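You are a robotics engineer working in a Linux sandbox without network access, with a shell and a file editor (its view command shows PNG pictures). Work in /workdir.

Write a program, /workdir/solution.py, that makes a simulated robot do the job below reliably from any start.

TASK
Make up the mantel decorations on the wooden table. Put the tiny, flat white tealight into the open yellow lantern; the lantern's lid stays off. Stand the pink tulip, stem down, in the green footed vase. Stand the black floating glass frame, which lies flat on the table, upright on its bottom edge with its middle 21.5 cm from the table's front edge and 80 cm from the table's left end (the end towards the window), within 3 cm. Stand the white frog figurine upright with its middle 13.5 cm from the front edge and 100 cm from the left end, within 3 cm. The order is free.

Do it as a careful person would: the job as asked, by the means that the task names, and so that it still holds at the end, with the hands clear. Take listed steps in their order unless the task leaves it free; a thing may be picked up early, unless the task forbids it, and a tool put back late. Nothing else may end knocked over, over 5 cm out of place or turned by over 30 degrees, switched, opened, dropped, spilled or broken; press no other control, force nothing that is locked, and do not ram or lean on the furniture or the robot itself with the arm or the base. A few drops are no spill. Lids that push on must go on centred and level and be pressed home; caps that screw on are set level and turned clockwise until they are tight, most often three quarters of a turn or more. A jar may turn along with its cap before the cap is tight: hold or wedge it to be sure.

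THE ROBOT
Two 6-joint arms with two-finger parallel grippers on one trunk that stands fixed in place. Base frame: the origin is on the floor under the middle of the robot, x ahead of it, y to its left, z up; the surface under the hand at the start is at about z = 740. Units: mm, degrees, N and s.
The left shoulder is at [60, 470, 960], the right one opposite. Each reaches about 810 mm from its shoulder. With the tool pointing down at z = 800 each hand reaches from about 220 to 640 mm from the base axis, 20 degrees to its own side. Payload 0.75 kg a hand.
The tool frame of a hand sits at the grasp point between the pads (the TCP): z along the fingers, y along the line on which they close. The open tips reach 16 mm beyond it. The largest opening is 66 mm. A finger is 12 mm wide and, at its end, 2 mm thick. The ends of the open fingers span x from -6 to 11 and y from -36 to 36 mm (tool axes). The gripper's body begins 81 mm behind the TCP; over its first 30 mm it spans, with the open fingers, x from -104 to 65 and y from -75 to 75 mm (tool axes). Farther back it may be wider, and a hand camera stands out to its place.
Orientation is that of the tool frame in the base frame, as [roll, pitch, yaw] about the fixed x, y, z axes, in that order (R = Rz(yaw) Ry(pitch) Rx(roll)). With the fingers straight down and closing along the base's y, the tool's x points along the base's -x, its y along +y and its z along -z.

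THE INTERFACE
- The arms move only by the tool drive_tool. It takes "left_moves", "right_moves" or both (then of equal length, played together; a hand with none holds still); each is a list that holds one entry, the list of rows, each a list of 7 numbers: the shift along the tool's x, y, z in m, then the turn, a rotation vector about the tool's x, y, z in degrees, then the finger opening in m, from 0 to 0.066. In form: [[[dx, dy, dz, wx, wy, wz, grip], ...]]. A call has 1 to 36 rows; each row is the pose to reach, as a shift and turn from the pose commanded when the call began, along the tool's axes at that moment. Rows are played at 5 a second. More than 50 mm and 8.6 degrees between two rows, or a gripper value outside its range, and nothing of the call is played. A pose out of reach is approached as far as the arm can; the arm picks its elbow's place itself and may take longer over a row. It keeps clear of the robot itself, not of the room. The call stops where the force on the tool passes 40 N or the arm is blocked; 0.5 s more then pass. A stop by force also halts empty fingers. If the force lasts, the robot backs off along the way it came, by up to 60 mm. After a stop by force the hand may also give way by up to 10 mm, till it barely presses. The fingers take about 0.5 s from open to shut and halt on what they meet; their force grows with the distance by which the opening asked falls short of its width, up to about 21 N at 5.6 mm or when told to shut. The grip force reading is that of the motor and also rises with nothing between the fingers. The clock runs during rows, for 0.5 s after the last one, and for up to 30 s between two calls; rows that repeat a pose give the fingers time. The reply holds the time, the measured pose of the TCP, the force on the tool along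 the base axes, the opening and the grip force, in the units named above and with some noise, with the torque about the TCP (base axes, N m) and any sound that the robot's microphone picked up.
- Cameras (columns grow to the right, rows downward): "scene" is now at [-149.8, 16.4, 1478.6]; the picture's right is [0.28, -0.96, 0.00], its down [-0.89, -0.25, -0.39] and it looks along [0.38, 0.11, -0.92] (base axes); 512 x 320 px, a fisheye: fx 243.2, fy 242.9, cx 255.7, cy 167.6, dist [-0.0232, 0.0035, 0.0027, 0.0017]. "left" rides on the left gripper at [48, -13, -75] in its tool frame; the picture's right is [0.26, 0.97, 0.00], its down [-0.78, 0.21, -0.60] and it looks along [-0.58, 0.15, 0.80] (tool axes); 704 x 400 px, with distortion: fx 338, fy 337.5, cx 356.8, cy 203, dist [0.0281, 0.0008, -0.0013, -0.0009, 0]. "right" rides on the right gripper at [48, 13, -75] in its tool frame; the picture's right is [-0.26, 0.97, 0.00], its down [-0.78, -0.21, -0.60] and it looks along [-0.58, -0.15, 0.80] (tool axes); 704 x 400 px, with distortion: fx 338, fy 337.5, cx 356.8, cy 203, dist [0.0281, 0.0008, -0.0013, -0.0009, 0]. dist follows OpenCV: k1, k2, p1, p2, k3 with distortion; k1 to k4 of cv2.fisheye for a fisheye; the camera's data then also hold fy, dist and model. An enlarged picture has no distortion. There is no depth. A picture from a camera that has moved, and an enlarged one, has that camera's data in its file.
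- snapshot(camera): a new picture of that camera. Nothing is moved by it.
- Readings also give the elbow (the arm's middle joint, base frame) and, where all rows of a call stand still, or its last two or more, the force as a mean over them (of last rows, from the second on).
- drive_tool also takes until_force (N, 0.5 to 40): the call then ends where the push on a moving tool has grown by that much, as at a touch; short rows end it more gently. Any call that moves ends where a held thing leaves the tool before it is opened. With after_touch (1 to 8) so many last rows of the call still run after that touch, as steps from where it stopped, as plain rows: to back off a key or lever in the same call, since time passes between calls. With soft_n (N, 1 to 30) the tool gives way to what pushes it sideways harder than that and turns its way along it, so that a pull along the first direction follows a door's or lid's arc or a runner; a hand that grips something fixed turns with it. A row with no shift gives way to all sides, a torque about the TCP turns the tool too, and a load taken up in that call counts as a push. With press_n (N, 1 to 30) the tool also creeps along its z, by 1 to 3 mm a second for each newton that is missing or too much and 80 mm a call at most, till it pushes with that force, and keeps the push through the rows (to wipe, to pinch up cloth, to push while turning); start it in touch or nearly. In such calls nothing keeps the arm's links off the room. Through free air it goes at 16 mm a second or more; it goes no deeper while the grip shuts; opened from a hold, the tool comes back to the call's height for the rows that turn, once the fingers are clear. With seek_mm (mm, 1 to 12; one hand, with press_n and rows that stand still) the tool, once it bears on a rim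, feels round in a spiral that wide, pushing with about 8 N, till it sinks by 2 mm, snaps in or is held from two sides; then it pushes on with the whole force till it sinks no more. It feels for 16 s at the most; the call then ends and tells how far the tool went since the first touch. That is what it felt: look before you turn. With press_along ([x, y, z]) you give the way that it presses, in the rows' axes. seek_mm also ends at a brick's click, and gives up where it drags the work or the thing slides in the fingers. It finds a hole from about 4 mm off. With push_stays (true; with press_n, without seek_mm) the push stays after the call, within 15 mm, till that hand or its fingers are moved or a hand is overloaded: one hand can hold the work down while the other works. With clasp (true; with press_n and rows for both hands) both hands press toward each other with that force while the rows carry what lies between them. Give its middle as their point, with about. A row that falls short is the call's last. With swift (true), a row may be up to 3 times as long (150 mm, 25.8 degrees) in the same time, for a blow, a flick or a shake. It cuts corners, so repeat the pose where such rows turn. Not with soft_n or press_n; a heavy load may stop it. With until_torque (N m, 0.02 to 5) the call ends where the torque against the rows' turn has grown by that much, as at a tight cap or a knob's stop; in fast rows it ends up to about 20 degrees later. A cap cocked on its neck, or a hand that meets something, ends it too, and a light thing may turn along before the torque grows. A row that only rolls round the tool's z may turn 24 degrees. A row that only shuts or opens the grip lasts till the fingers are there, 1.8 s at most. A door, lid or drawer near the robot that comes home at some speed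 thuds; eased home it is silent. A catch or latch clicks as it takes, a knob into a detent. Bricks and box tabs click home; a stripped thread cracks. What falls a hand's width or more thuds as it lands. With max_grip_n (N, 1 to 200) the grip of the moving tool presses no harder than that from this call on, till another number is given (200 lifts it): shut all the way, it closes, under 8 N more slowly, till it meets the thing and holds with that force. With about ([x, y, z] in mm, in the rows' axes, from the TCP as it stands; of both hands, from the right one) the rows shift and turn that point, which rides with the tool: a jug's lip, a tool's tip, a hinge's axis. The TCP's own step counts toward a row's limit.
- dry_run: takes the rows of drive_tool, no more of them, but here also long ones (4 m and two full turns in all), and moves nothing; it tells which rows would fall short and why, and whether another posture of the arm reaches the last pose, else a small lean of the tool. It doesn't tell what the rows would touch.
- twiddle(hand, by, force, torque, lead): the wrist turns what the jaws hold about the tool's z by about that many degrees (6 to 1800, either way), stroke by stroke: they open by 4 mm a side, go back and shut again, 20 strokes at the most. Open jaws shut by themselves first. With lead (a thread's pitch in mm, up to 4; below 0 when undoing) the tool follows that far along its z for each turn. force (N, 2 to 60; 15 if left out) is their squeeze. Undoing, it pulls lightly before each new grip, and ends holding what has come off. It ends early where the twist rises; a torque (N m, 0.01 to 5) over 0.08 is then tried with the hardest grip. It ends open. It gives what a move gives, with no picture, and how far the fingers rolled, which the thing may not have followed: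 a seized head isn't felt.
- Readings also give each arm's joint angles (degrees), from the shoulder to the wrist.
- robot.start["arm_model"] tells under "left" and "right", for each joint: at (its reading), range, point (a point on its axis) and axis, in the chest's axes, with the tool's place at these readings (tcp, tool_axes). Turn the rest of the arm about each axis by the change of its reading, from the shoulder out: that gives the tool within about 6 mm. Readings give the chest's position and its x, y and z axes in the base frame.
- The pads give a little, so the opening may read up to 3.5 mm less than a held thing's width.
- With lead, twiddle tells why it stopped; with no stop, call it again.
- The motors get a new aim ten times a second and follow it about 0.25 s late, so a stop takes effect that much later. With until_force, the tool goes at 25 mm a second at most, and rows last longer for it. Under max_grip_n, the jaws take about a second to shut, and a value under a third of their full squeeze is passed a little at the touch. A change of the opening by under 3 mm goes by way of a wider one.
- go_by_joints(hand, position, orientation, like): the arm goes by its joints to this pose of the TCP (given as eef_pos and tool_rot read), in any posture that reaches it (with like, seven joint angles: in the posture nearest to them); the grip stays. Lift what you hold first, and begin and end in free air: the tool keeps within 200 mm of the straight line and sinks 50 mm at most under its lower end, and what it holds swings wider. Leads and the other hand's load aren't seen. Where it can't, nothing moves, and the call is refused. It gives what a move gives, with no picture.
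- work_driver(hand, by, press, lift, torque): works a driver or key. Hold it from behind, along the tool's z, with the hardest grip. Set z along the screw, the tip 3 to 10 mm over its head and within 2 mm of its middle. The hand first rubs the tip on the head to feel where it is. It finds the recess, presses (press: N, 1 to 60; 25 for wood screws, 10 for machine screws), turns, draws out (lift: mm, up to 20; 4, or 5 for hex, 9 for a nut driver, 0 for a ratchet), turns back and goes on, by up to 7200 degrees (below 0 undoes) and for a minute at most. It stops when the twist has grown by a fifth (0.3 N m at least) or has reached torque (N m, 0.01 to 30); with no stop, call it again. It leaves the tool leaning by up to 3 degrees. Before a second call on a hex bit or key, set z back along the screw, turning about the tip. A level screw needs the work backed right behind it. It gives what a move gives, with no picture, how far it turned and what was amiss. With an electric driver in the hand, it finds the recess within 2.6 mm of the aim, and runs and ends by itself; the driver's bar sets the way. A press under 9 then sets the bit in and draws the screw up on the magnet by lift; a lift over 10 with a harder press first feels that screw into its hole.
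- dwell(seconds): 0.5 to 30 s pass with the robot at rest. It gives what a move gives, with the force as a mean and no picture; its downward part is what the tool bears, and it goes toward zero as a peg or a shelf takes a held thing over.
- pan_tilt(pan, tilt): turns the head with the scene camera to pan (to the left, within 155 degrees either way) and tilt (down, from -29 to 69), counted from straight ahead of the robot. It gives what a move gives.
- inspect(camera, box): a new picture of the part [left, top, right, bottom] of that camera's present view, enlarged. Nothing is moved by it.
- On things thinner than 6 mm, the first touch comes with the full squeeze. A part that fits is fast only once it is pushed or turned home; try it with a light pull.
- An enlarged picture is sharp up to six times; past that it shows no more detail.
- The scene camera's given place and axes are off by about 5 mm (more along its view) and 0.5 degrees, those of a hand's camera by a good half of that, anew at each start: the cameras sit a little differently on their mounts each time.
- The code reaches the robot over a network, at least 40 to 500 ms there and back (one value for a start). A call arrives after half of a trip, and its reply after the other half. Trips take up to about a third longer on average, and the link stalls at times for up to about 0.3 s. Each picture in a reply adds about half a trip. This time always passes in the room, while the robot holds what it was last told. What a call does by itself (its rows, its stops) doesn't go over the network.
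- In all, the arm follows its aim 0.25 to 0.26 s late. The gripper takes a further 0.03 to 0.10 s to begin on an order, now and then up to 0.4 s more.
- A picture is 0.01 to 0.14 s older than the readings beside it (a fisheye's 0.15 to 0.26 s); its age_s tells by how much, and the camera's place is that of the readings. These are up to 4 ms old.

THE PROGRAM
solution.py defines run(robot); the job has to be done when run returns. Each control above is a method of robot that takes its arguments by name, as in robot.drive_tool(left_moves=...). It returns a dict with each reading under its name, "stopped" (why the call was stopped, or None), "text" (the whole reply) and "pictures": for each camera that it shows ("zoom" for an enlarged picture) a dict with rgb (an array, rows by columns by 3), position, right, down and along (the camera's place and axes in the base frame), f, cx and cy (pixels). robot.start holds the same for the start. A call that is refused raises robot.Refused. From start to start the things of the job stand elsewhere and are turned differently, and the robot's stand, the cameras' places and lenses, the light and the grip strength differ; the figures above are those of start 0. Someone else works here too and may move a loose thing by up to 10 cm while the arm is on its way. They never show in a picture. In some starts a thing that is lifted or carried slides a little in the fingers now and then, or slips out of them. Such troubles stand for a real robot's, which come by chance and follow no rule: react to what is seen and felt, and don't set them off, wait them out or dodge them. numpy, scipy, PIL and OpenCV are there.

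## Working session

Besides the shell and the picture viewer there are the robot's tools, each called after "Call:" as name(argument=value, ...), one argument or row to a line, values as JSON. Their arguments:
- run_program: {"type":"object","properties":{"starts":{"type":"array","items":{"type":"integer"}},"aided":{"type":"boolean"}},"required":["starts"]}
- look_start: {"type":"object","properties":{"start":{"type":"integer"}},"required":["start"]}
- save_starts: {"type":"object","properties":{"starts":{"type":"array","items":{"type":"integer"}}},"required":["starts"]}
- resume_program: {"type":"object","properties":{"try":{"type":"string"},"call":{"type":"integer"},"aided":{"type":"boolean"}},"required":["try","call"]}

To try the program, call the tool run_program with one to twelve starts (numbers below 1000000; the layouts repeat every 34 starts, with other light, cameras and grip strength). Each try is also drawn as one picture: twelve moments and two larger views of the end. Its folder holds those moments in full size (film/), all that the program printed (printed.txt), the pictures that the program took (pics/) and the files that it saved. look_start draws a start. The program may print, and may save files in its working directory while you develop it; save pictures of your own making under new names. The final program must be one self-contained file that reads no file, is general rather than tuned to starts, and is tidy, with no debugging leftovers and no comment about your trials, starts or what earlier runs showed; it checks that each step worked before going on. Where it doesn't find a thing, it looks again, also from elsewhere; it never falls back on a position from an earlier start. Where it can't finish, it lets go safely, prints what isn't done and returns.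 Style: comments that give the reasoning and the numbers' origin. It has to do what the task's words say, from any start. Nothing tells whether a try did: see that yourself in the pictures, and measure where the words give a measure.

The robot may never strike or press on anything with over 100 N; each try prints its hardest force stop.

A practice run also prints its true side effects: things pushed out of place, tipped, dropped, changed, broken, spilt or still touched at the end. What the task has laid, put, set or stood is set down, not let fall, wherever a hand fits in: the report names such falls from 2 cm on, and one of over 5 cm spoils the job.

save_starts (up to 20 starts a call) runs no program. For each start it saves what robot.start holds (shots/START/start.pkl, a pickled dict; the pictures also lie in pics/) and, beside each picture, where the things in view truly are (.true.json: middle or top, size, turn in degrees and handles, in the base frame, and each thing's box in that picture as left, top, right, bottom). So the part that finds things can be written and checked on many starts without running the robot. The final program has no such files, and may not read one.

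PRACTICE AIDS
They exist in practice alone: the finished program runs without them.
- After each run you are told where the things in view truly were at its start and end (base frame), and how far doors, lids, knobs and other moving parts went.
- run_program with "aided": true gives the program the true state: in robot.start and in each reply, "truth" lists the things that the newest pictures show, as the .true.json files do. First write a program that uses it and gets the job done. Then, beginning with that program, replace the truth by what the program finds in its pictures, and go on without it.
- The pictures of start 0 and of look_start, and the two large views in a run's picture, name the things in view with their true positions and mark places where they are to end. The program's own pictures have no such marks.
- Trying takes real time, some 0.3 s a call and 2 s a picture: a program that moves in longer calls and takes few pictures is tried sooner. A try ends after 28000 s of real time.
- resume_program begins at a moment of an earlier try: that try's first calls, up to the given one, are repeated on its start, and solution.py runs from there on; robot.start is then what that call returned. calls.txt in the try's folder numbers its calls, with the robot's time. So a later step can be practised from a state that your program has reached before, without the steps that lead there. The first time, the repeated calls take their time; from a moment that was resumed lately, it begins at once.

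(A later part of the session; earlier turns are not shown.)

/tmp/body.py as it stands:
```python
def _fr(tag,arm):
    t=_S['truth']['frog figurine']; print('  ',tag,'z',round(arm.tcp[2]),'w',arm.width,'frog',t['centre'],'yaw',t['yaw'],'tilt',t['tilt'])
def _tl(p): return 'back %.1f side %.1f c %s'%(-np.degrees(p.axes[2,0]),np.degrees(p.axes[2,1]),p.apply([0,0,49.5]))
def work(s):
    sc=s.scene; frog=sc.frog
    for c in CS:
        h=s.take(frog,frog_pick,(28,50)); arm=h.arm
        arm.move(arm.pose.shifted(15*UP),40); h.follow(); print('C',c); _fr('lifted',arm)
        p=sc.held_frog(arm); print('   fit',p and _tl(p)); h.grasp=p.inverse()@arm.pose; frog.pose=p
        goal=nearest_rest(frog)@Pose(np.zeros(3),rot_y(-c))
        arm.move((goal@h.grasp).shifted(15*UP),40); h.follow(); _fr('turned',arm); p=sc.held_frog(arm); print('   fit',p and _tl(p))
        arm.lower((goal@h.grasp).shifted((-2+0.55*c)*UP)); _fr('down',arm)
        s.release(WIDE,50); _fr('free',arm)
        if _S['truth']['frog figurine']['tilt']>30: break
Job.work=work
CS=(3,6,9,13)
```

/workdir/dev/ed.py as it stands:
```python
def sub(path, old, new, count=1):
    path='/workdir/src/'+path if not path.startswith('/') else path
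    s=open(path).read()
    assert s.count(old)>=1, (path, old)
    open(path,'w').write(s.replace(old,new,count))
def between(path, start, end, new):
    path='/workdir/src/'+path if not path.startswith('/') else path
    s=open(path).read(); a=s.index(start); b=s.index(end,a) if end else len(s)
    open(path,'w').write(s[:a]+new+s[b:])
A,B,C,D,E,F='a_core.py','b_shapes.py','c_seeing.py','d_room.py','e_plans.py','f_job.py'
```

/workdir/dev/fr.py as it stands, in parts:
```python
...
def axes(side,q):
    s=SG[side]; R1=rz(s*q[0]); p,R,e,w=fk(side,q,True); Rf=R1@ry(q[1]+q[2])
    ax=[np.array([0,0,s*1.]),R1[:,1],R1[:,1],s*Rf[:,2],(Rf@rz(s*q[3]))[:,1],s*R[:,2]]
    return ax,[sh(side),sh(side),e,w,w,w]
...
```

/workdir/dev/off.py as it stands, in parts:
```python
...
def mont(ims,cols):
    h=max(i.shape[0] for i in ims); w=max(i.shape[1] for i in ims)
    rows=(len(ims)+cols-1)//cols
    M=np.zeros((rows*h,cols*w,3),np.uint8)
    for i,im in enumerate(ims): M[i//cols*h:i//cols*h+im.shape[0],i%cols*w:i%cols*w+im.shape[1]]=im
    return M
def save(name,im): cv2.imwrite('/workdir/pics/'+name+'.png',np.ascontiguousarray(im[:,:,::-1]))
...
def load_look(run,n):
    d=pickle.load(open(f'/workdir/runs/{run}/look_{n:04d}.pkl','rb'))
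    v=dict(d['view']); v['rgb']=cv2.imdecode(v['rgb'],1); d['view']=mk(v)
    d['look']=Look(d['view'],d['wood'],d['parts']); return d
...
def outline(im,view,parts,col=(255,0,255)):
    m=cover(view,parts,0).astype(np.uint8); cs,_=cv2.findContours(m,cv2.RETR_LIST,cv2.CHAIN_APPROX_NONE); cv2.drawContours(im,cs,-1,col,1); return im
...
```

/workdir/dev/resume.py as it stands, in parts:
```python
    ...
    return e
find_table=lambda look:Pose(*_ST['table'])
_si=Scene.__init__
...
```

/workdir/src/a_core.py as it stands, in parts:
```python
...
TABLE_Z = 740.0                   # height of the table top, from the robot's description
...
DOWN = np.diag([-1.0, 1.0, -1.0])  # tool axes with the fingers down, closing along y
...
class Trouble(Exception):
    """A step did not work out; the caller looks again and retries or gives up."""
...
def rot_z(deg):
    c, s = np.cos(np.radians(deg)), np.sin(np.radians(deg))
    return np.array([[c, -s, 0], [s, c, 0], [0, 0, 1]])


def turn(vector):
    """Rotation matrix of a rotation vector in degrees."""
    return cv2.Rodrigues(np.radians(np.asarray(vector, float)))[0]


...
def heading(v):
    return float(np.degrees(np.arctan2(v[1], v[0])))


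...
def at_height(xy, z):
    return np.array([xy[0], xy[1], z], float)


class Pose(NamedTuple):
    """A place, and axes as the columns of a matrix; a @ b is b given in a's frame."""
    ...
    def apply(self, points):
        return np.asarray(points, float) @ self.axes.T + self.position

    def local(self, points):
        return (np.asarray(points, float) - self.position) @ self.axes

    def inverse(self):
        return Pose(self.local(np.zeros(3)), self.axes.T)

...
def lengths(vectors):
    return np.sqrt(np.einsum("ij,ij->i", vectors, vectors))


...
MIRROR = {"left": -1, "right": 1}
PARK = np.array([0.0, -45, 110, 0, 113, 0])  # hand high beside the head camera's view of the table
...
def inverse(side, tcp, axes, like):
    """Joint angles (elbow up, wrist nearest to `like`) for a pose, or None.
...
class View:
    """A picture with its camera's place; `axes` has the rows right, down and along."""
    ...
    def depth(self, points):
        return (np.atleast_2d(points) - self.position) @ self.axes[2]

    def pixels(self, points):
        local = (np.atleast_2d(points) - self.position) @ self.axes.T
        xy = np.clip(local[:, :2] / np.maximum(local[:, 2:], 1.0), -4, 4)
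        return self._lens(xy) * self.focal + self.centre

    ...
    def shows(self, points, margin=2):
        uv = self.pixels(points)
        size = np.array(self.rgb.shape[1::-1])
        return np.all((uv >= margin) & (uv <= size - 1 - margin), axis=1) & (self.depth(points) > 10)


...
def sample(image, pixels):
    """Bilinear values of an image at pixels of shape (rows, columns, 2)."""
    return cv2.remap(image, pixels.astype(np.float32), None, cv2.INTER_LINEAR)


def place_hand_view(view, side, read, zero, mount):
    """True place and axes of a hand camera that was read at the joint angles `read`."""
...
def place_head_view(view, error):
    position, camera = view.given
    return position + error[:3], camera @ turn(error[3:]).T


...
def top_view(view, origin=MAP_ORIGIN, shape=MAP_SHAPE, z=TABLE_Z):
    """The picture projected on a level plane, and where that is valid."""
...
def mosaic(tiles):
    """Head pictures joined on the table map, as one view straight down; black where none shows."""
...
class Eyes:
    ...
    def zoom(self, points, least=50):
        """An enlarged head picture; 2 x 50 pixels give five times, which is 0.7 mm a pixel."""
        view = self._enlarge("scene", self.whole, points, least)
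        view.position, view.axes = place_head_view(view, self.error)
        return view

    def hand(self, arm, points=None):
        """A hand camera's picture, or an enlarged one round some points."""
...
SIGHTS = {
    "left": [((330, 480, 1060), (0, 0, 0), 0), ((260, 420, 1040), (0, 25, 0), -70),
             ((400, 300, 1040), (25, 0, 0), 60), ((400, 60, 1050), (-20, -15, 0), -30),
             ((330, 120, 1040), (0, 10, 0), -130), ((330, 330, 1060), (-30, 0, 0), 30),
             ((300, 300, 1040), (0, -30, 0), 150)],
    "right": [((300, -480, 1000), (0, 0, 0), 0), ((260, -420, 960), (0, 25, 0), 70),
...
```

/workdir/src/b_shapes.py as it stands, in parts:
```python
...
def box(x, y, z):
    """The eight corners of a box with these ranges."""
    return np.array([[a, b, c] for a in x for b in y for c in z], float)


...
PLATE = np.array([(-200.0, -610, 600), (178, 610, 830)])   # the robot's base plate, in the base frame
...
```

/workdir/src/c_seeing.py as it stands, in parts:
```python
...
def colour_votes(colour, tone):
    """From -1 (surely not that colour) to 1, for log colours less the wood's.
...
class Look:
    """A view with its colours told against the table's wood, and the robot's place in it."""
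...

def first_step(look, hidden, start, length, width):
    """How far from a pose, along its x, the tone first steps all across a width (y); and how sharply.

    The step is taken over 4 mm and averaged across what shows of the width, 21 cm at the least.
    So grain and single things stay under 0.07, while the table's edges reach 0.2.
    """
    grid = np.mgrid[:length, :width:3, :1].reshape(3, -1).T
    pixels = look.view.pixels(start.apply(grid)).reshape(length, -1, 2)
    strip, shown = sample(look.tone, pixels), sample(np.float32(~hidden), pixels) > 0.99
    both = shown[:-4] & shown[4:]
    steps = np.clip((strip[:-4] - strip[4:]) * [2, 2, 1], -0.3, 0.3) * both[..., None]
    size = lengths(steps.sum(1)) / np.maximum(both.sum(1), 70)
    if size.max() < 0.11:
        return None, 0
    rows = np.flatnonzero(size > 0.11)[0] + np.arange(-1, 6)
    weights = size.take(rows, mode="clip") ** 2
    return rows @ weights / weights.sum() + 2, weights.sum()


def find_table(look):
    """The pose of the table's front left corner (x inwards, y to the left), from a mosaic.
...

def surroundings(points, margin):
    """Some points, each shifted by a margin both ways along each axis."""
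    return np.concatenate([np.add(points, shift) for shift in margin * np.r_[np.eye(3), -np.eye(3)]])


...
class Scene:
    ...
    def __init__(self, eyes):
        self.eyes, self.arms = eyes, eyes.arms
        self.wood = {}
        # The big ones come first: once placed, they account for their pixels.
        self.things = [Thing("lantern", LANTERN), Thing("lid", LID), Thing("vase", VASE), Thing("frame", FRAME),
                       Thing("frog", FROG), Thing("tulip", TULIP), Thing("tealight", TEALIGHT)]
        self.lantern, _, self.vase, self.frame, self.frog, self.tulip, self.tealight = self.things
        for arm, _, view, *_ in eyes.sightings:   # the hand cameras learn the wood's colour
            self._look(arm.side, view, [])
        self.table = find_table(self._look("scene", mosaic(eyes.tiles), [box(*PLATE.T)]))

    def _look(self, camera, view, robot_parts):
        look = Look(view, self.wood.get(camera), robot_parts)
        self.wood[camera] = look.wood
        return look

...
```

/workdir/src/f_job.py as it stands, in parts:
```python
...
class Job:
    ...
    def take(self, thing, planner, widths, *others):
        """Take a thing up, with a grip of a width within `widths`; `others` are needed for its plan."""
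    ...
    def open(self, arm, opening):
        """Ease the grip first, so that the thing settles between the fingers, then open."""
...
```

```bash
cd /workdir; grep -n -A14 "come_in frame" runs/038_start206/log.txt | cut -c1-190 | head -24; echo ---; head -2 runs/038_start202/log.txt | cut -c1-200; grep -A34 "come_in frame" runs/038_start202/log.txt | cut -c1-190 | head -50; echo ---; sed -n 8,24p runs/038_start207/log.txt | cut -c1-190
```

```text
61:  388 #190    come_in frame gap 18 tilt 20 n5 q[28, 56, 57, 21, 59, -71] miss [0.7 0.2 0.9] F [-18.9 -10.7   4.8] -> True (17s)
62-  389 #191   take  -> right w 16.6 grasp [  4.1 106.8  21.6] (31s)
63-  393 #192   STOPPED drive_tool stopped in row 17 (right hand): the held thing left the tool; the commanded pose is now the measured one
64-  394 #193  put_frame TROUBLE the right arm was stopped: stopped in row 17 (right hand): the held thing left the tool; the commanded pose is now the measured one
65-  397 #195   release [[388.0, -441.0, 790.0], 0] -> None (2s)
66-  402 #206      upd frame seen err [-4.9 -6.6] moved 6 yaw -91
67-  402 #206  recover  -> None (34s)
68-  402 #207  frame_done  -> False (7s)
69-  402 #208   take TROUBLE no hand has room to take the frame to its place
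70-  402 #208  put_frame TROUBLE no hand has room to take the frame to its place
71-  402 #218  recover  -> None (33s)
72-  402 #219  frame_done  -> False (8s)
73-  402 #220   take TROUBLE no hand has room to take the frame to its place
74-  402 #220  put_frame TROUBLE no hand has room to take the frame to its place
75-  402 #230  recover  -> None (36s)
---
  140 #51  calib rms 0.32 n14 [-0.8  2.1  7.5  0.1  0.7 -1.2] [(array([ 0.6, -0.1,  0.3, -0.6, -0.2,  0.2]), array([ 1.3, -1.7, -1.1])), (array([-0.3, -0.2,  0.5,  0.2,  1.4,  0.7]), array([-0.5,  1.1
  140 #51  table [167.  741.6] 1.10 true [205. 750.]
  392 #185    come_in frame gap 18 tilt 0 n5 q[36, 41, 84, 0, 55, -53] miss [ 0.5  0.3 -1.1] F [1.8 2.6 5.4] -> True (18s)
  393 #186   take  -> right w 16.3 grasp [ -0.4 104.6  17.9] (32s)
  406 #188      held frame in tool [  0.2 105.9  20.7] tilt 2 w 16.3 z 960
  417 #195        truth floating frame [401.0, -54.0, 854.0] -> [398.0, -55.0, 854.0] yaw 90.0 tilt 0
  417 #195    release [[390.0, -491.0, 790.0], 0] -> None (17s)
  417 #195   set_down  -> None (23s)
  417 #195  put_frame  -> None (90s)
  423 #197      upd frame seen err [-3.8 -0.4] moved 5 yaw -90
  423 #197  frame_done  -> True (11s)
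  423 #198  frog_done  -> False (3s)
  429 #200       truth frog figurine [390.0, -491.0, 790.0] -> [390.0, -542.0, 779.0] yaw -107.0 tilt 90
  430 #201       truth frog figurine [390.0, -542.0, 779.0] -> [388.0, -568.0, 772.0] yaw -100.0 tilt 90
  430 #203        upd frog seen err [-8.9 -0.3] moved 92 yaw 87
  430 #203    come_in frog gap 18 tilt 0 n6 q[-1, 13, 124, 0, 43, -92] miss [ 0.8 -1.9 78.2] F [1.4 0.2 5.2] -> False (11s)
  430 #204       upd frog seen err [-8.8 -0.1] moved 0 yaw 82
  430 #204   take TROUBLE the frog has tipped over
  430 #204  put_frog TROUBLE the frog has tipped over
  442 #215      upd frog seen err [-8.9 -0.5] moved 1 yaw 75
  442 #215  recover  -> None (34s)
  442 #216      upd frog seen err [-8.8 -0.3] moved 0 yaw 77
  442 #216  frog_done  -> False (7s)
  442 #217       upd frog seen err [-8.7 -0.4] moved 0 yaw 77
  456 #221        upd frog seen err [-8.7 -0.4] moved 0 yaw 78
  461 #227        upd frog seen err [-8.7 -0.4] moved 0 yaw 78
  469 #232    come_in frog gap 18 tilt 15 n6 q[-14, 33, 105, -1, 58, -2] miss [-1.9  0.1  0.4] F [ 2.1 -1.3  5.5] -> True (26s)
  471 #233       truth frog figurine [388.0, -568.0, 772.0] -> [385.0, -565.0, 772.0] yaw -102.0 tilt 91
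  471 #233   take  -> right w 35.7 grasp [ 5.6 14.4 76.6] (38s)
  472 #234      held frog in tool [ 22.2 -10.9  -0.8] tilt 91 w 35.7 z 780
  472 #236    held_frog true [[389.0, -566.0, 787.0], 91] -> back 89.9 side 6.4 c [ 379.7 -565.6  785.4] (5s)
  472 #236   look_at_frog  -> 0.7253978808378151 (5s)
  492 #239      held frog in tool [ 29.  -20.4   0.1] tilt 2 w 35.6 z 870
  496 #245    held_frog true [[330.0, -259.0, 810.0], 2] -> back -2.9 side -1.6 c [ 322.4 -254.7  810.8] (5s)
  496 #245   look_at_frog  -> 1.6271151157193757 (5s)
  504 #249       grip 0/1 frog [330.0, -261.0, 790.0] 0 -> [330.0, -261.0, 790.0] 0 z 817.4
  506 #250       follow miss right [ 0.1 -0.9  0.2 -0.  -1.4 -0.7] F [-12.3  -3.2  28.1] q [  4.  40. 131. -98. -80.   7.]
---
  155 #61     upd tealight seen err [ 6.1 -4.6] moved 0 yaw 0
  155 #61  tealight_done  -> False (0s)
  197 #69        upd vase seen err [ 3.3 -3.9] moved 4 yaw 0
  206 #76        upd vase seen err [ 1.8 -4.6] moved 2 yaw 0
  212 #77        truth tealight [290.0, 366.0, 748.0] -> [308.0, 439.0, 748.0] yaw -146.0 tilt 0
  215 #79    come_in tealight gap 18 tilt 10 n9 q[33, 15, 143, -27, 22, 102] miss [ 0.6  0.1 -0.1] F [-8.3  3.   7. ] -> True (39s)
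  221 #83   take TROUBLE the fingers closed to 0 mm: that is not the tealight
  221 #83  put_tealight TROUBLE the fingers closed to 0 mm: that is not the tealight
  229 #95      upd tealight seen err [ 7.  -4.3] moved 75 yaw 0
  229 #95  recover  -> None (37s)
  229 #95  tealight_done  -> False (0s)
  263 #110    come_in tealight gap 18 tilt 10 n10 q[-1, 16, 141, 24, 25, 67] miss [-0.5 -2.1  0.3] F [-9.5  1.6  6. ] -> True (30s)
  265 #111       truth tealight [308.0, 439.0, 748.0] -> [314.0, 439.0, 749.0] yaw -147.0 tilt 0
  265 #111   take  -> left w 36.5 grasp [ 1.7  0.9 20.1] (53s)
  268 #112      held tealight in tool [-6.5  4.  10.5] tilt 0 w 36.5 z 888
  276 #113      held tealight in tool [ 6.9  3.1 11.8] tilt 1 w 36.5 z 1020
  276 #116       upd lantern seen err [ 2.2 -5. ] moved 2 yaw 0
```

```bash
cd /workdir && for s in 201 211; do grep -A12 "come_in frame" runs/038_start$s/log.txt | grep -v "follow miss" | cut -c1-170 | head -12; echo; done; grep -h "^ *[0-9]* #[0-9]* *table" runs/03[578]_*/log.txt | cut -c10-80
```

```text
  409 #163    come_in frame gap 18 tilt 0 n5 q[37, 57, 53, 0, 70, -53] miss [-1.8  1.4 -2.2] F [-2.  -1.7  5.5] -> True (27s)
  411 #164   take  -> right w 16.2 grasp [ -1.1 103.2  17.3] (43s)
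  414 #165   STOPPED drive_tool stopped in row 12 (right hand): the held thing left the tool; the commanded pose is now the measured one
  416 #166  put_frame TROUBLE the right arm was stopped: stopped in row 12 (right hand): the held thing left the tool; the commanded pose is now the measured one
  419 #168   release [[311.0, -293.0, 790.0], 0] -> None (2s)
  425 #179      upd frame seen err [2.1 0.3] moved 18 yaw -89
  425 #179  recover  -> None (42s)
  425 #180  frame_done  -> False (9s)
  467 #194    come_in frame gap 18 tilt 20 n5 q[30, 51, 66, 21, 55, -72] miss [2.2 0.8 0.8] F [-19.6 -10.6   4.6] -> True (32s)
  469 #195       truth floating frame [417.0, -129.0, 755.0] -> [420.0, -129.0, 755.0] yaw 90.0 tilt 90
  469 #195   take  -> right w 16.0 grasp [  3.2 107.5  21.1] (64s)
  489 #198      held frame in tool [  5.8 106.   19. ] tilt 3 w 16.1 z 961

  383 #167    come_in frame gap 18 tilt 10 n5 q[27, 55, 56, 10, 64, -67] miss [-1.2 -0.3 -0.3] F [4.6 1.  4.8] -> True (22s)
  385 #168   take  -> right w 16.4 grasp [  2.2 104.4  19. ] (39s)
  388 #169   STOPPED drive_tool stopped in row 9 (right hand): the held thing left the tool; the commanded pose is now the measured one
  389 #170  put_frame TROUBLE the right arm was stopped: stopped in row 9 (right hand): the held thing left the tool; the commanded pose is now the measured one
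  392 #172   release [[432.0, -444.0, 790.0], 0] -> None (2s)
  398 #183      upd frame seen err [-1.5  1.9] moved 20 yaw -90
  398 #183  recover  -> None (35s)
  398 #184  frame_done  -> False (6s)
  436 #197    come_in frame gap 12 tilt 0 n5 q[28, 57, 53, 0, 71, -62] miss [-0.5 -0.9 -0.7] F [-12.3  -6.5   4.5] -> True (23s)
  438 #198   take  -> right w 16.3 grasp [ 24.9 105.6  18.8] (48s)
  453 #200      held frame in tool [-23.  103.6  19.2] tilt 2 w 16.5 z 959
  462 #206    release [[432.0, -444.0, 790.0], 0] -> None (17s)

  table [257.6 748.4] -0.10 true [255. 750.]
  table [201.4 790.7] 0.40 true [205. 800.]
  table [193.8 799.8] 0.70 true [205. 800.]
  table [309.9 752.9] -0.30 true [305. 750.]
  table [268.3 794. ] -0.80 true [255. 800.]
  table [314.8 795.8] -0.20 true [305. 800.]
  table [200.9 844.8] -0.20 true [205. 850.]
  table [257.7 744. ] -0.20 true [255. 750.]
  table [194.  800.8] 0.70 true [205. 800.]
  table [309.9 800.6] 0.10 true [305. 800.]
  table [269.3 794. ] -0.90 true [255. 800.]
  table [304.3 745.7] 0.10 true [305. 750.]
  table [208.  748.8] -0.10 true [205. 750.]
  table [240.9 799.2] 0.90 true [255. 800.]
  table [251.8 798. ] 0.40 true [255. 800.]
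  table [249.6 750.7] 0.10 true [255. 750.]
  table [242.3 849.4] 0.70 true [255. 850.]
  table [246.5 749. ] 0.70 true [255. 750.]
  table [242.3 798.5] 0.90 true [255. 800.]
  table [167.  741.6] 1.10 true [205. 750.]
  table [252.7 797.7] 0.50 true [255. 800.]
  table [250.4 753.5] 0.10 true [255. 750.]
  table [191.3 795.8] 0.80 true [205. 800.]
  table [311.8 791.1] -0.70 true [305. 800.]
  table [212.8 741.7] -0.50 true [205. 750.]
  table [303.8 796.1] -0.00 true [305. 800.]
  table [206.8 793.3] -0.10 true [205. 800.]
  table [302.8 748.4] -0.00 true [305. 750.]
  table [301.7 747.6] 0.10 true [305. 750.]
  table [306.7 746.6] 0.10 true [305. 750.]
```

```bash
cd /workdir && cat > /tmp/t.py <<'E'
exec(open('/workdir/dev/off.py').read())
ims=[]
for run in sys.argv[1:]:
    d=load_look(run,51); L=d['look']; T=find_table(L)
    t=np.array(d['truth']['framing table']['top'])+[-320,900,0]
    im=L.view.rgb.copy()
    for P,c in ((T,(255,0,255)),(Pose(t),(0,255,0))):
        for k in range(0,1800,40):
            u=L.view.pixels(P.apply([0,-k,0]))[0]; cv2.circle(im,tuple(np.round(u).astype(int).tolist()),1,c,-1)
    outline(im,L.view,d['parts'],(0,255,255))
    ims+= [im[:170,:950],im[:170,950:]]
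save('v',cv2.resize(mont(ims,1),None,fx=1.5,fy=1.5))
E
python /tmp/t.py 038_start202 037_start132
```

```text
(no output)
```

View /workdir/pics/v.png

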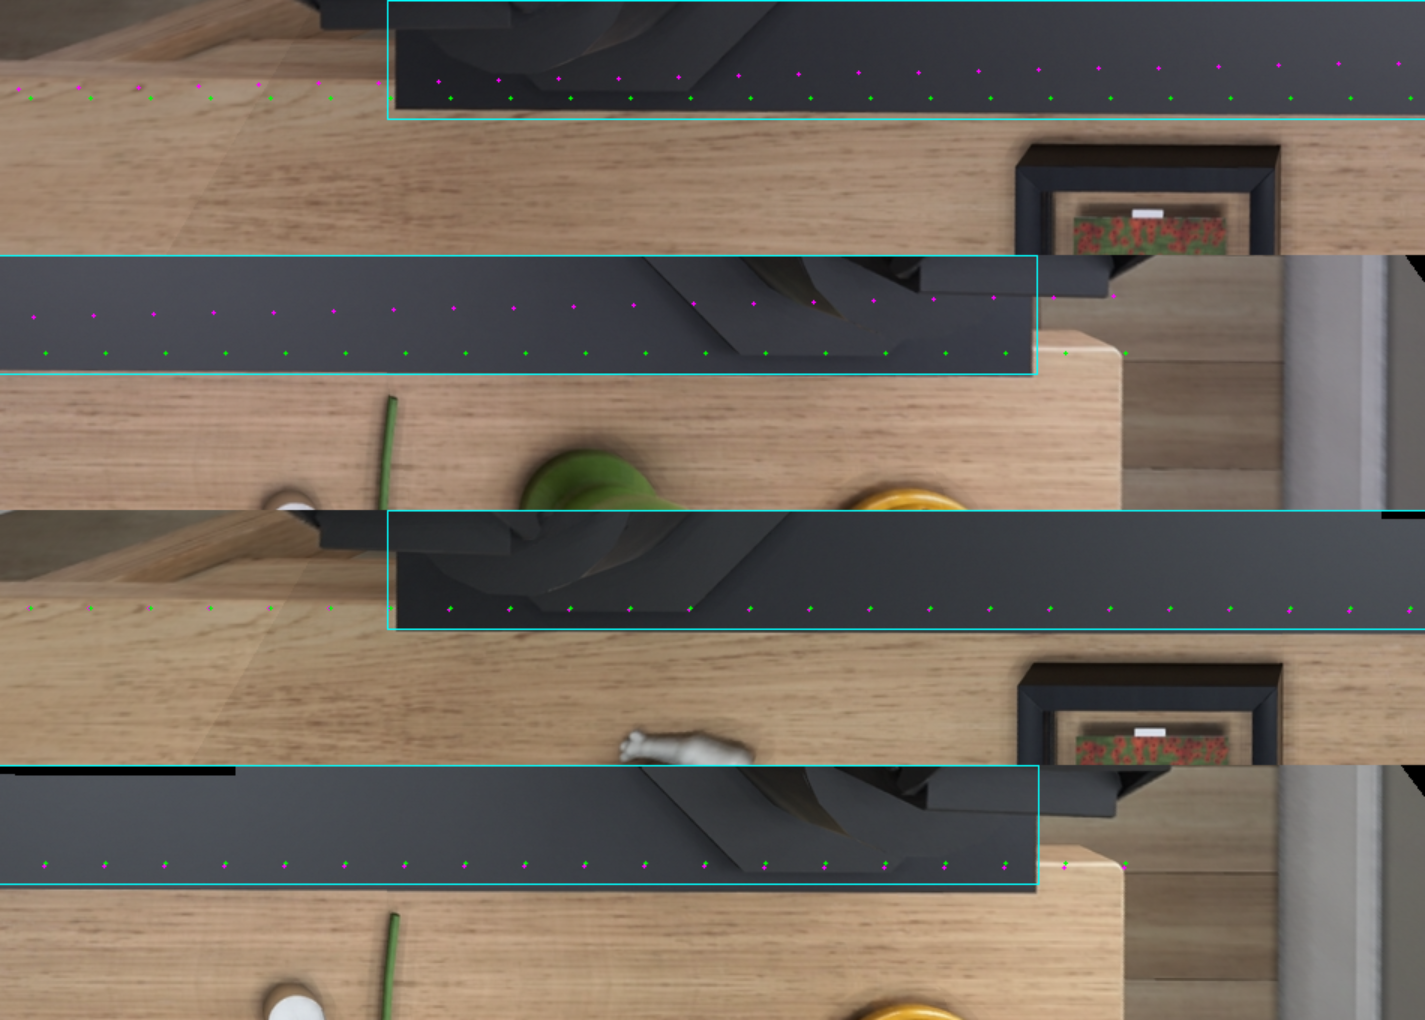

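```bash
cd /workdir && ls runs/038_start202/pics | grep -v json | head -40 | tr '\n' ' '; cat > /tmp/t.py <<'E'
exec(open('/workdir/dev/off.py').read())
run=sys.argv[1]
fs=sorted(f for f in glob.glob(f'/workdir/runs/{run}/pics/*') if re.search(r'_(left|right)\.(png|jpg)$',f))[:16]
ims=[]
for f in fs:
    im=cv2.imread(f)[:,:,::-1].copy(); im=cv2.resize(im,None,fx=.5,fy=.5); cv2.putText(im,os.path.basename(f),(4,14),0,.5,(255,255,0)); ims.append(im)
save('v',mont(ims,4))
E
sed -i '1i import re' /tmp/t.py; python /tmp/t.py 038_start202
```

```text
000_left.png 000_right.png 000_scene.png 008_scene.png 009_zoom.png 010_zoom.png 011_zoom.png 012_zoom.png 013_zoom.png 014_zoom.png 015_zoom.png 016_zoom.png 017_zoom.png 018_zoom.png 019_zoom.png 022_left.png 025_left.png 028_left.png 031_left.png 034_left.png 037_left.png 041_left.png 046_right.png 049_right.png 052_right.png 055_right.png 058_right.png 061_right.png 065_right.png 069_zoom.png 070_zoom.png 072_zoom.png 073_zoom.png 074_zoom.png 075_zoom.png 076_zoom.png 077_zoom.png 078_zoom.png 079_zoom.png 080_zoom.png 
```

View /workdir/pics/v.png

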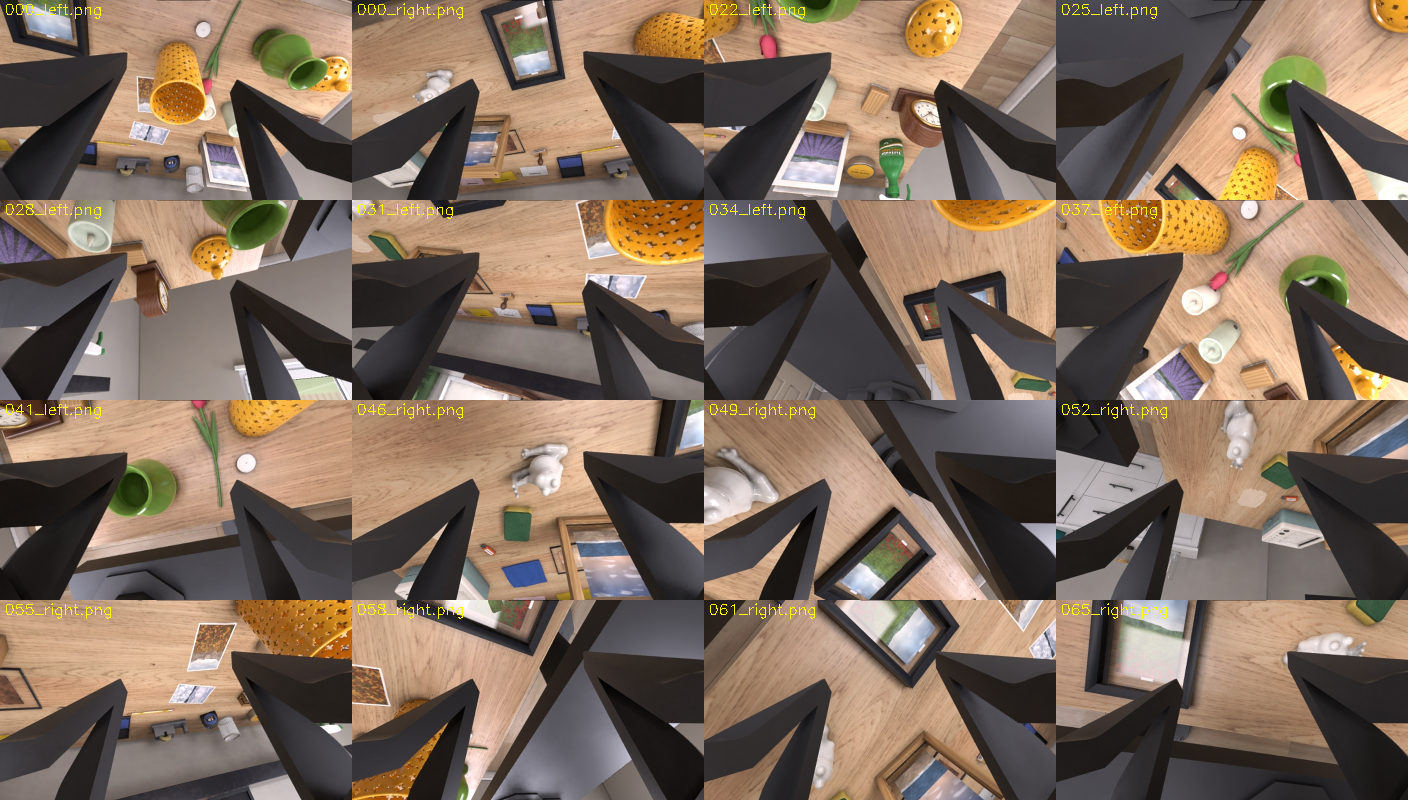

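```bash
cd /workdir && cat > dev/sights.py <<'E'
exec(open('/workdir/dev/off.py').read())
import re,json
def sightings(run):
    d=load_look(run,51); looks=[]; wood={}
    for side in MIRROR:
        fs=sorted(glob.glob(f'/workdir/runs/{run}/pics/*_{side}.png'))[1:8]; q=PARK
        zero,mount=d['cal'][1][side][:2]
        for f,(tcp,lean,spin) in zip(fs,SIGHTS[side]):
            q=inverse(side,np.array(tcp,float),turn(lean)@rot_z(spin)@DOWN,q)
            j=json.load(open(f[:-3]+'json')); j['rgb']=cv2.imread(f)[:,:,::-1].copy()
            v=View(j); v.position,v.axes=place_hand_view(v,side,q,zero,mount)
            L=Look(v,wood.get(side),[]); wood[side]=L.wood; looks.append(L)
    return d,looks
E
cat > /tmp/t.py <<'E'
exec(open('/workdir/dev/sights.py').read())
ims=[]
for run in sys.argv[1:]:
    d,looks=sightings(run); t=d['truth']['framing table']['top']
    for L in looks:
        im,valid=top_view(L.view,np.array([t[0]-320-40.,-700]),(100,1400))
        valid&=(L.view.depth(np.c_[np.mgrid[:100,:1400].reshape(2,-1).T+[t[0]-360,-700],np.full(140000,740)])>15).reshape(100,1400)
        im[~valid]=0
        im[40,::10]=(0,255,0)
        if valid[40].sum()>150: ims.append(im)
save('v',mont(ims,1))
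E
cat runs/038_start202/pics/025_left.json; python /tmp/t.py 038_start202
```

```text
{"position": [267.2, 461.7, 1118.8], "right": [0.7434, 0.5681, -0.3533], "down": [0.6679, -0.6583, 0.3471], "along": [-0.0353, -0.494, -0.8687], "f": 338.0, "cx": 356.8, "cy": 203.0, "fy": 337.5, "dist": [0.0281, 0.0008, -0.0013, -0.0009, 0], "model": "radial", "age_s": 0.091}
```

View /workdir/pics/v.png

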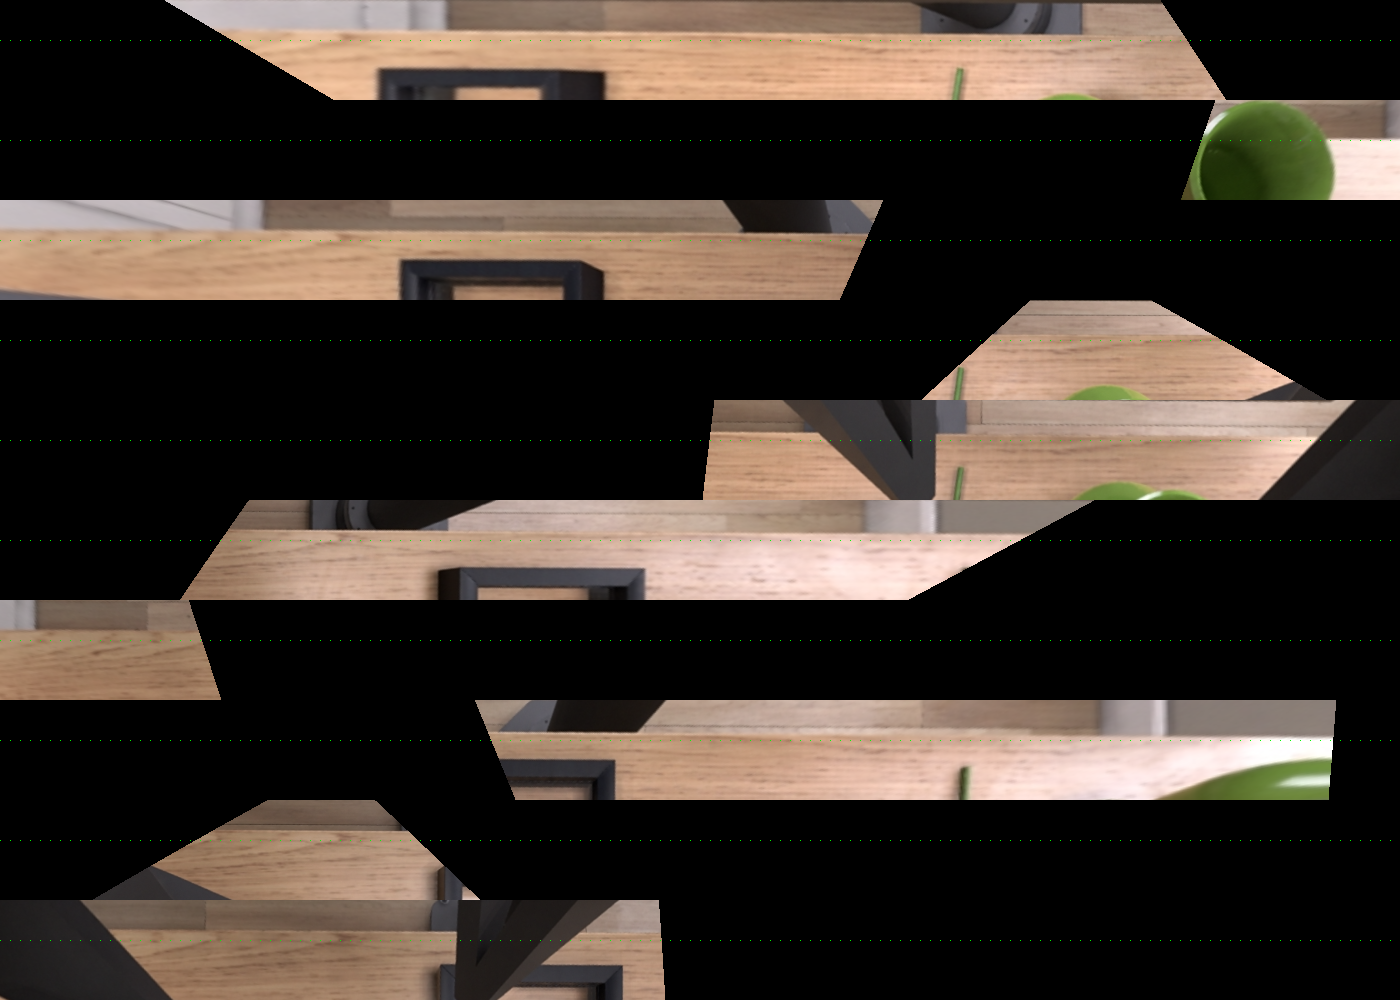

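```bash
cd /workdir && cp -r src src_v2 && cat > /tmp/e.py <<'E'
exec(open('/workdir/dev/ed.py').read())
between(C,'def first_step(','def surroundings(','''def find_edge(looks, start, length, width):
    """The first edge of the wood from a pose along its x: a pose at the middle of a width (y), or None.

    The tone's step over 4 mm is averaged along lines across what shows of the width, 21 cm at
    the least. So grain and single things stay under 0.07, while the table's edges pass 0.2.
    """
    points = start.apply(np.mgrid[:length, -width / 2:width / 2:3, :1].reshape(3, -1).T)
    total = 0
    for look in looks:
        vessels = np.maximum(colour_votes("yellow", look.tone), colour_votes("green", look.tone)) > 0
        hidden = cv2.dilate(np.float32(vessels | look.robot | look.blank), np.ones((5, 5)))
        pixels = np.where(look.view.shows(points)[:, None], look.view.pixels(points), -9).reshape(length, -1, 2)
        tone, shown = sample(look.tone, pixels), sample(1 - hidden, pixels) > 0.99
        counts = (shown[:-4] & shown[4:] & np.all(np.abs(tone[:-4]) < [0.13, 0.16, 0.7], axis=2))[..., None]
        total += np.float32(np.dstack([np.clip((tone[:-4] - tone[4:]) * [2, 2, 1], -0.3, 0.3) * counts, counts]))
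    edges = []
    for slant in np.arange(-3, 3.01, 0.1):   # the calibration may turn the map by a degree or so
        shear = np.tan(np.radians(slant))
        lines = cv2.warpAffine(total, np.array([[1, 0, 0], [3 * shear, 1, -shear * width / 2]]),
                               total.shape[1::-1]).sum(1)
        size = lengths(lines[:, :3]) / np.maximum(lines[:, 3], 70)
        if size.max() > 0.13:
            rows = np.flatnonzero(size > 0.13)[0] + np.arange(-2, 6)
            weights = size.take(rows, mode="clip") ** 2
            place = np.array([rows @ weights / weights.sum() + 2, 0, 0])
            edges.append((weights.max(), start @ Pose(place, rot_z(slant))))
    return max(edges, key=lambda edge: edge[0], default=(0, None))[1]


def find_table(by_head, by_hands):
    """The pose of the table's front left corner (x inwards, y to the left).

    Both edges are sought outwards from the middle of the top. The hand cameras look down past
    the front edge, which the robot's plate may hide from the head.
    """
    end = find_edge([by_head], Pose(np.array([430, 400, TABLE_Z]), rot_z(90)), 540, 220)
    front = find_edge(by_hands, Pose(np.array([430, 0, TABLE_Z]), rot_z(180)), 290, 1400)
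    if end is None or front is None:
        raise Trouble("the table's edges were not seen")
    return front @ Pose(front.local(end.position) * [0, 1, 0], rot_z(180))


''')
sub(C,'''        for arm, _, view, *_ in eyes.sightings:   # the hand cameras learn the wood's colour
            self._look(arm.side, view, [])
        self.table = find_table(self._look("scene", mosaic(eyes.tiles), [box(*PLATE.T)]))
''','''        by_hands = [self._look(arm.side, view, []) for arm, _, view, *_ in eyes.sightings]
        self.table = find_table(self._look("scene", mosaic(eyes.tiles), [box(*PLATE.T)]), by_hands)
''')
sub(A,'''            view.position, view.axes = place_head_view(view, self.error)
        return float''','''            view.position, view.axes = place_head_view(view, self.error)
        for arm, read, view, *_ in self.sightings:
            view.position, view.axes = place_hand_view(view, arm.side, read, arm.zero, arm.mount)
        return float''')
sub('/workdir/dev/resume.py','find_table=lambda look:','find_table=lambda *a:')
E
python /tmp/e.py; cat > dev/tables.py <<'E'
exec(open('/workdir/dev/sights.py').read())
import time
for run in sys.argv[1:]:
    run=os.path.basename(run)
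    try: d,looks=sightings(run)
    except Exception as e: print(run,'skip',e); continue
    t0=time.time(); T=find_table(d['look'],looks); t0=time.time()-t0
    t=np.array(d['truth']['framing table']['top'])+[-320,900,0]
    log=open(f'/workdir/runs/{run}/log.txt').read()
    num=lambda s:np.array([float(x) for x in s.split()])
    e=num(re.search(r'upd frame seen err \[([^\]]*)\]',log).group(1))
    m=re.search(r'table \[([^\]]*)\] (\S+)',log); O=Pose(at_height(num(m.group(1)),740),rot_z(float(m.group(2))))
    g=[150,-930,0]
    print(run,'new',(T.apply(g)-t-g)[:2]-e,'%.1f'%heading(T.axes[:,0]),' old',(O.apply(g)-t-g)[:2]-e,m.group(2),' map err',e,'%.0fs'%t0,flush=True)
E
python dev/tables.py runs/035_* runs/037_* runs/038_*
```

```text
035_start119 new [-92.1  -2.5] 0.4  old [ 0.2 -1.6] -0.10  map err [ 0.8 -0.3] 2s
035_start120 new [-40.   -5.9] 0.6  old [-3.  -5.9] 0.40  map err [ 5.9 -2.3] 2s
035_start122 new [-41.4  -3.4] 1.2  old [ 1.6 -1.8] 0.70  map err [-1.4  3.5] 2s
035_start123 new [-143.3   -0.2] 0.3  old [-0.6  0.4] -0.30  map err [0.6 1.7] 2s
035_start124 new [-92.1  -3. ] -0.3  old [ 0.5 -3.2] -0.80  map err [-0.2 -4.8] 2s
035_start125 new [-142.3   -3.4] 0.4  old [-0.  -2.6] -0.20  map err [ 6.6 -2.1] 2s
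035_start126 new [-41.7  -3.5] -0.0  old [-4.2 -3.6] -0.20  map err [-3.1 -2.1] 2s
035_start127 new [-92.3  -4.3] 0.4  old [-0.5 -3.3] -0.20  map err [ 0.  -3.2] 2s
037_start122 new [-42.6  -3.2] 1.1  old [ 0.8 -1.5] 0.70  map err [-0.4  4.2] 2s
037_start129 new [-5.8  1. ] -0.0  old [-1.1  1. ] 0.10  map err [ 7.6 -0.1] 1s
037_start130 new [-91.2  -3.4] -0.3  old [-0.1 -3.6] -0.90  map err [-0.2 -4.6] 1s
037_start131 new [-4.5 -5. ] -0.0  old [ 0.1 -4.9] 0.10  map err [0.8 0.9] 2s
037_start132 new [-40.5  -3. ] 0.3  old [ 0.6 -2.3] -0.10  map err [0.8 0.8] 2s
037_start133 new [-91.8  -2. ] 1.3  old [0.2 0.4] 0.90  map err [0.3 1.3] 2s
037_start135 new [-92.   -4.4] 0.9  old [-0.3 -2.7] 0.40  map err [3.6 1.8] 2s
037_start136 new [-93.5  -0.2] 0.6  old [-0.6  1.2] 0.10  map err [-3.2 -0.2] 2s
037_start148 new [-92.5  -4.7] 1.3  old [-0.1 -2.3] 0.70  map err [-1.2  3.6] 2s
037_start150 new [-4.5 -1.7] 0.7  old [-0.  -1.6] 0.70  map err [2.9 2.5] 2s
038_start201 new [-96.8   0.9] 0.1  old [-0.4  0.6] 0.90  map err [2.3 0.4] 2s
038_start202 new [-44.1  -1.5] -0.8  old [-15.3  -5. ] 1.10  map err [-4.9 -0.3] 2s
038_start203 new [-90.9  -5.6] 1.0  old [ 0.  -3.7] 0.50  map err [5.8 2.7] 2s
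038_start204 new [-94.5   2.3] -0.4  old [0.3 1.3] 0.10  map err [-3.3  2.5] 2s
038_start205 new [-43.9   0.1] -0.2  old [-3.4 -1.7] 0.80  map err [ 2.7 -0.3] 1s
038_start206 new [-141.9   -5. ] -0.0  old [ 0.2 -5.2] -0.70  map err [-4.8 -5.5] 2s
038_start207 new [-39.   -6.2] -0.2  old [ 2.  -6.1] -0.50  map err [-2.3 -3.5] 2s
038_start208 new [-144.1   -7.5] 1.2  old [ 0.3 -4.7] -0.00  map err [-1.5  0.8] 2s
038_start209 new [-40.8  -9. ] 0.3  old [ 1.2 -8.6] -0.10  map err [-1.   1.6] 2s
038_start210 new [-3.9  1.5] -0.0  old [0.2 1.6] -0.00  map err [-2.4 -3.2] 2s
038_start211 new [-5.1 -3.7] -0.0  old [-0.3 -3.8] 0.10  map err [-1.4  1.7] 2s
038_start212 new [-5.1 -2.7] -0.0  old [-0.3 -2.7] 0.10  map err [ 3.6 -0.4] 2s
```

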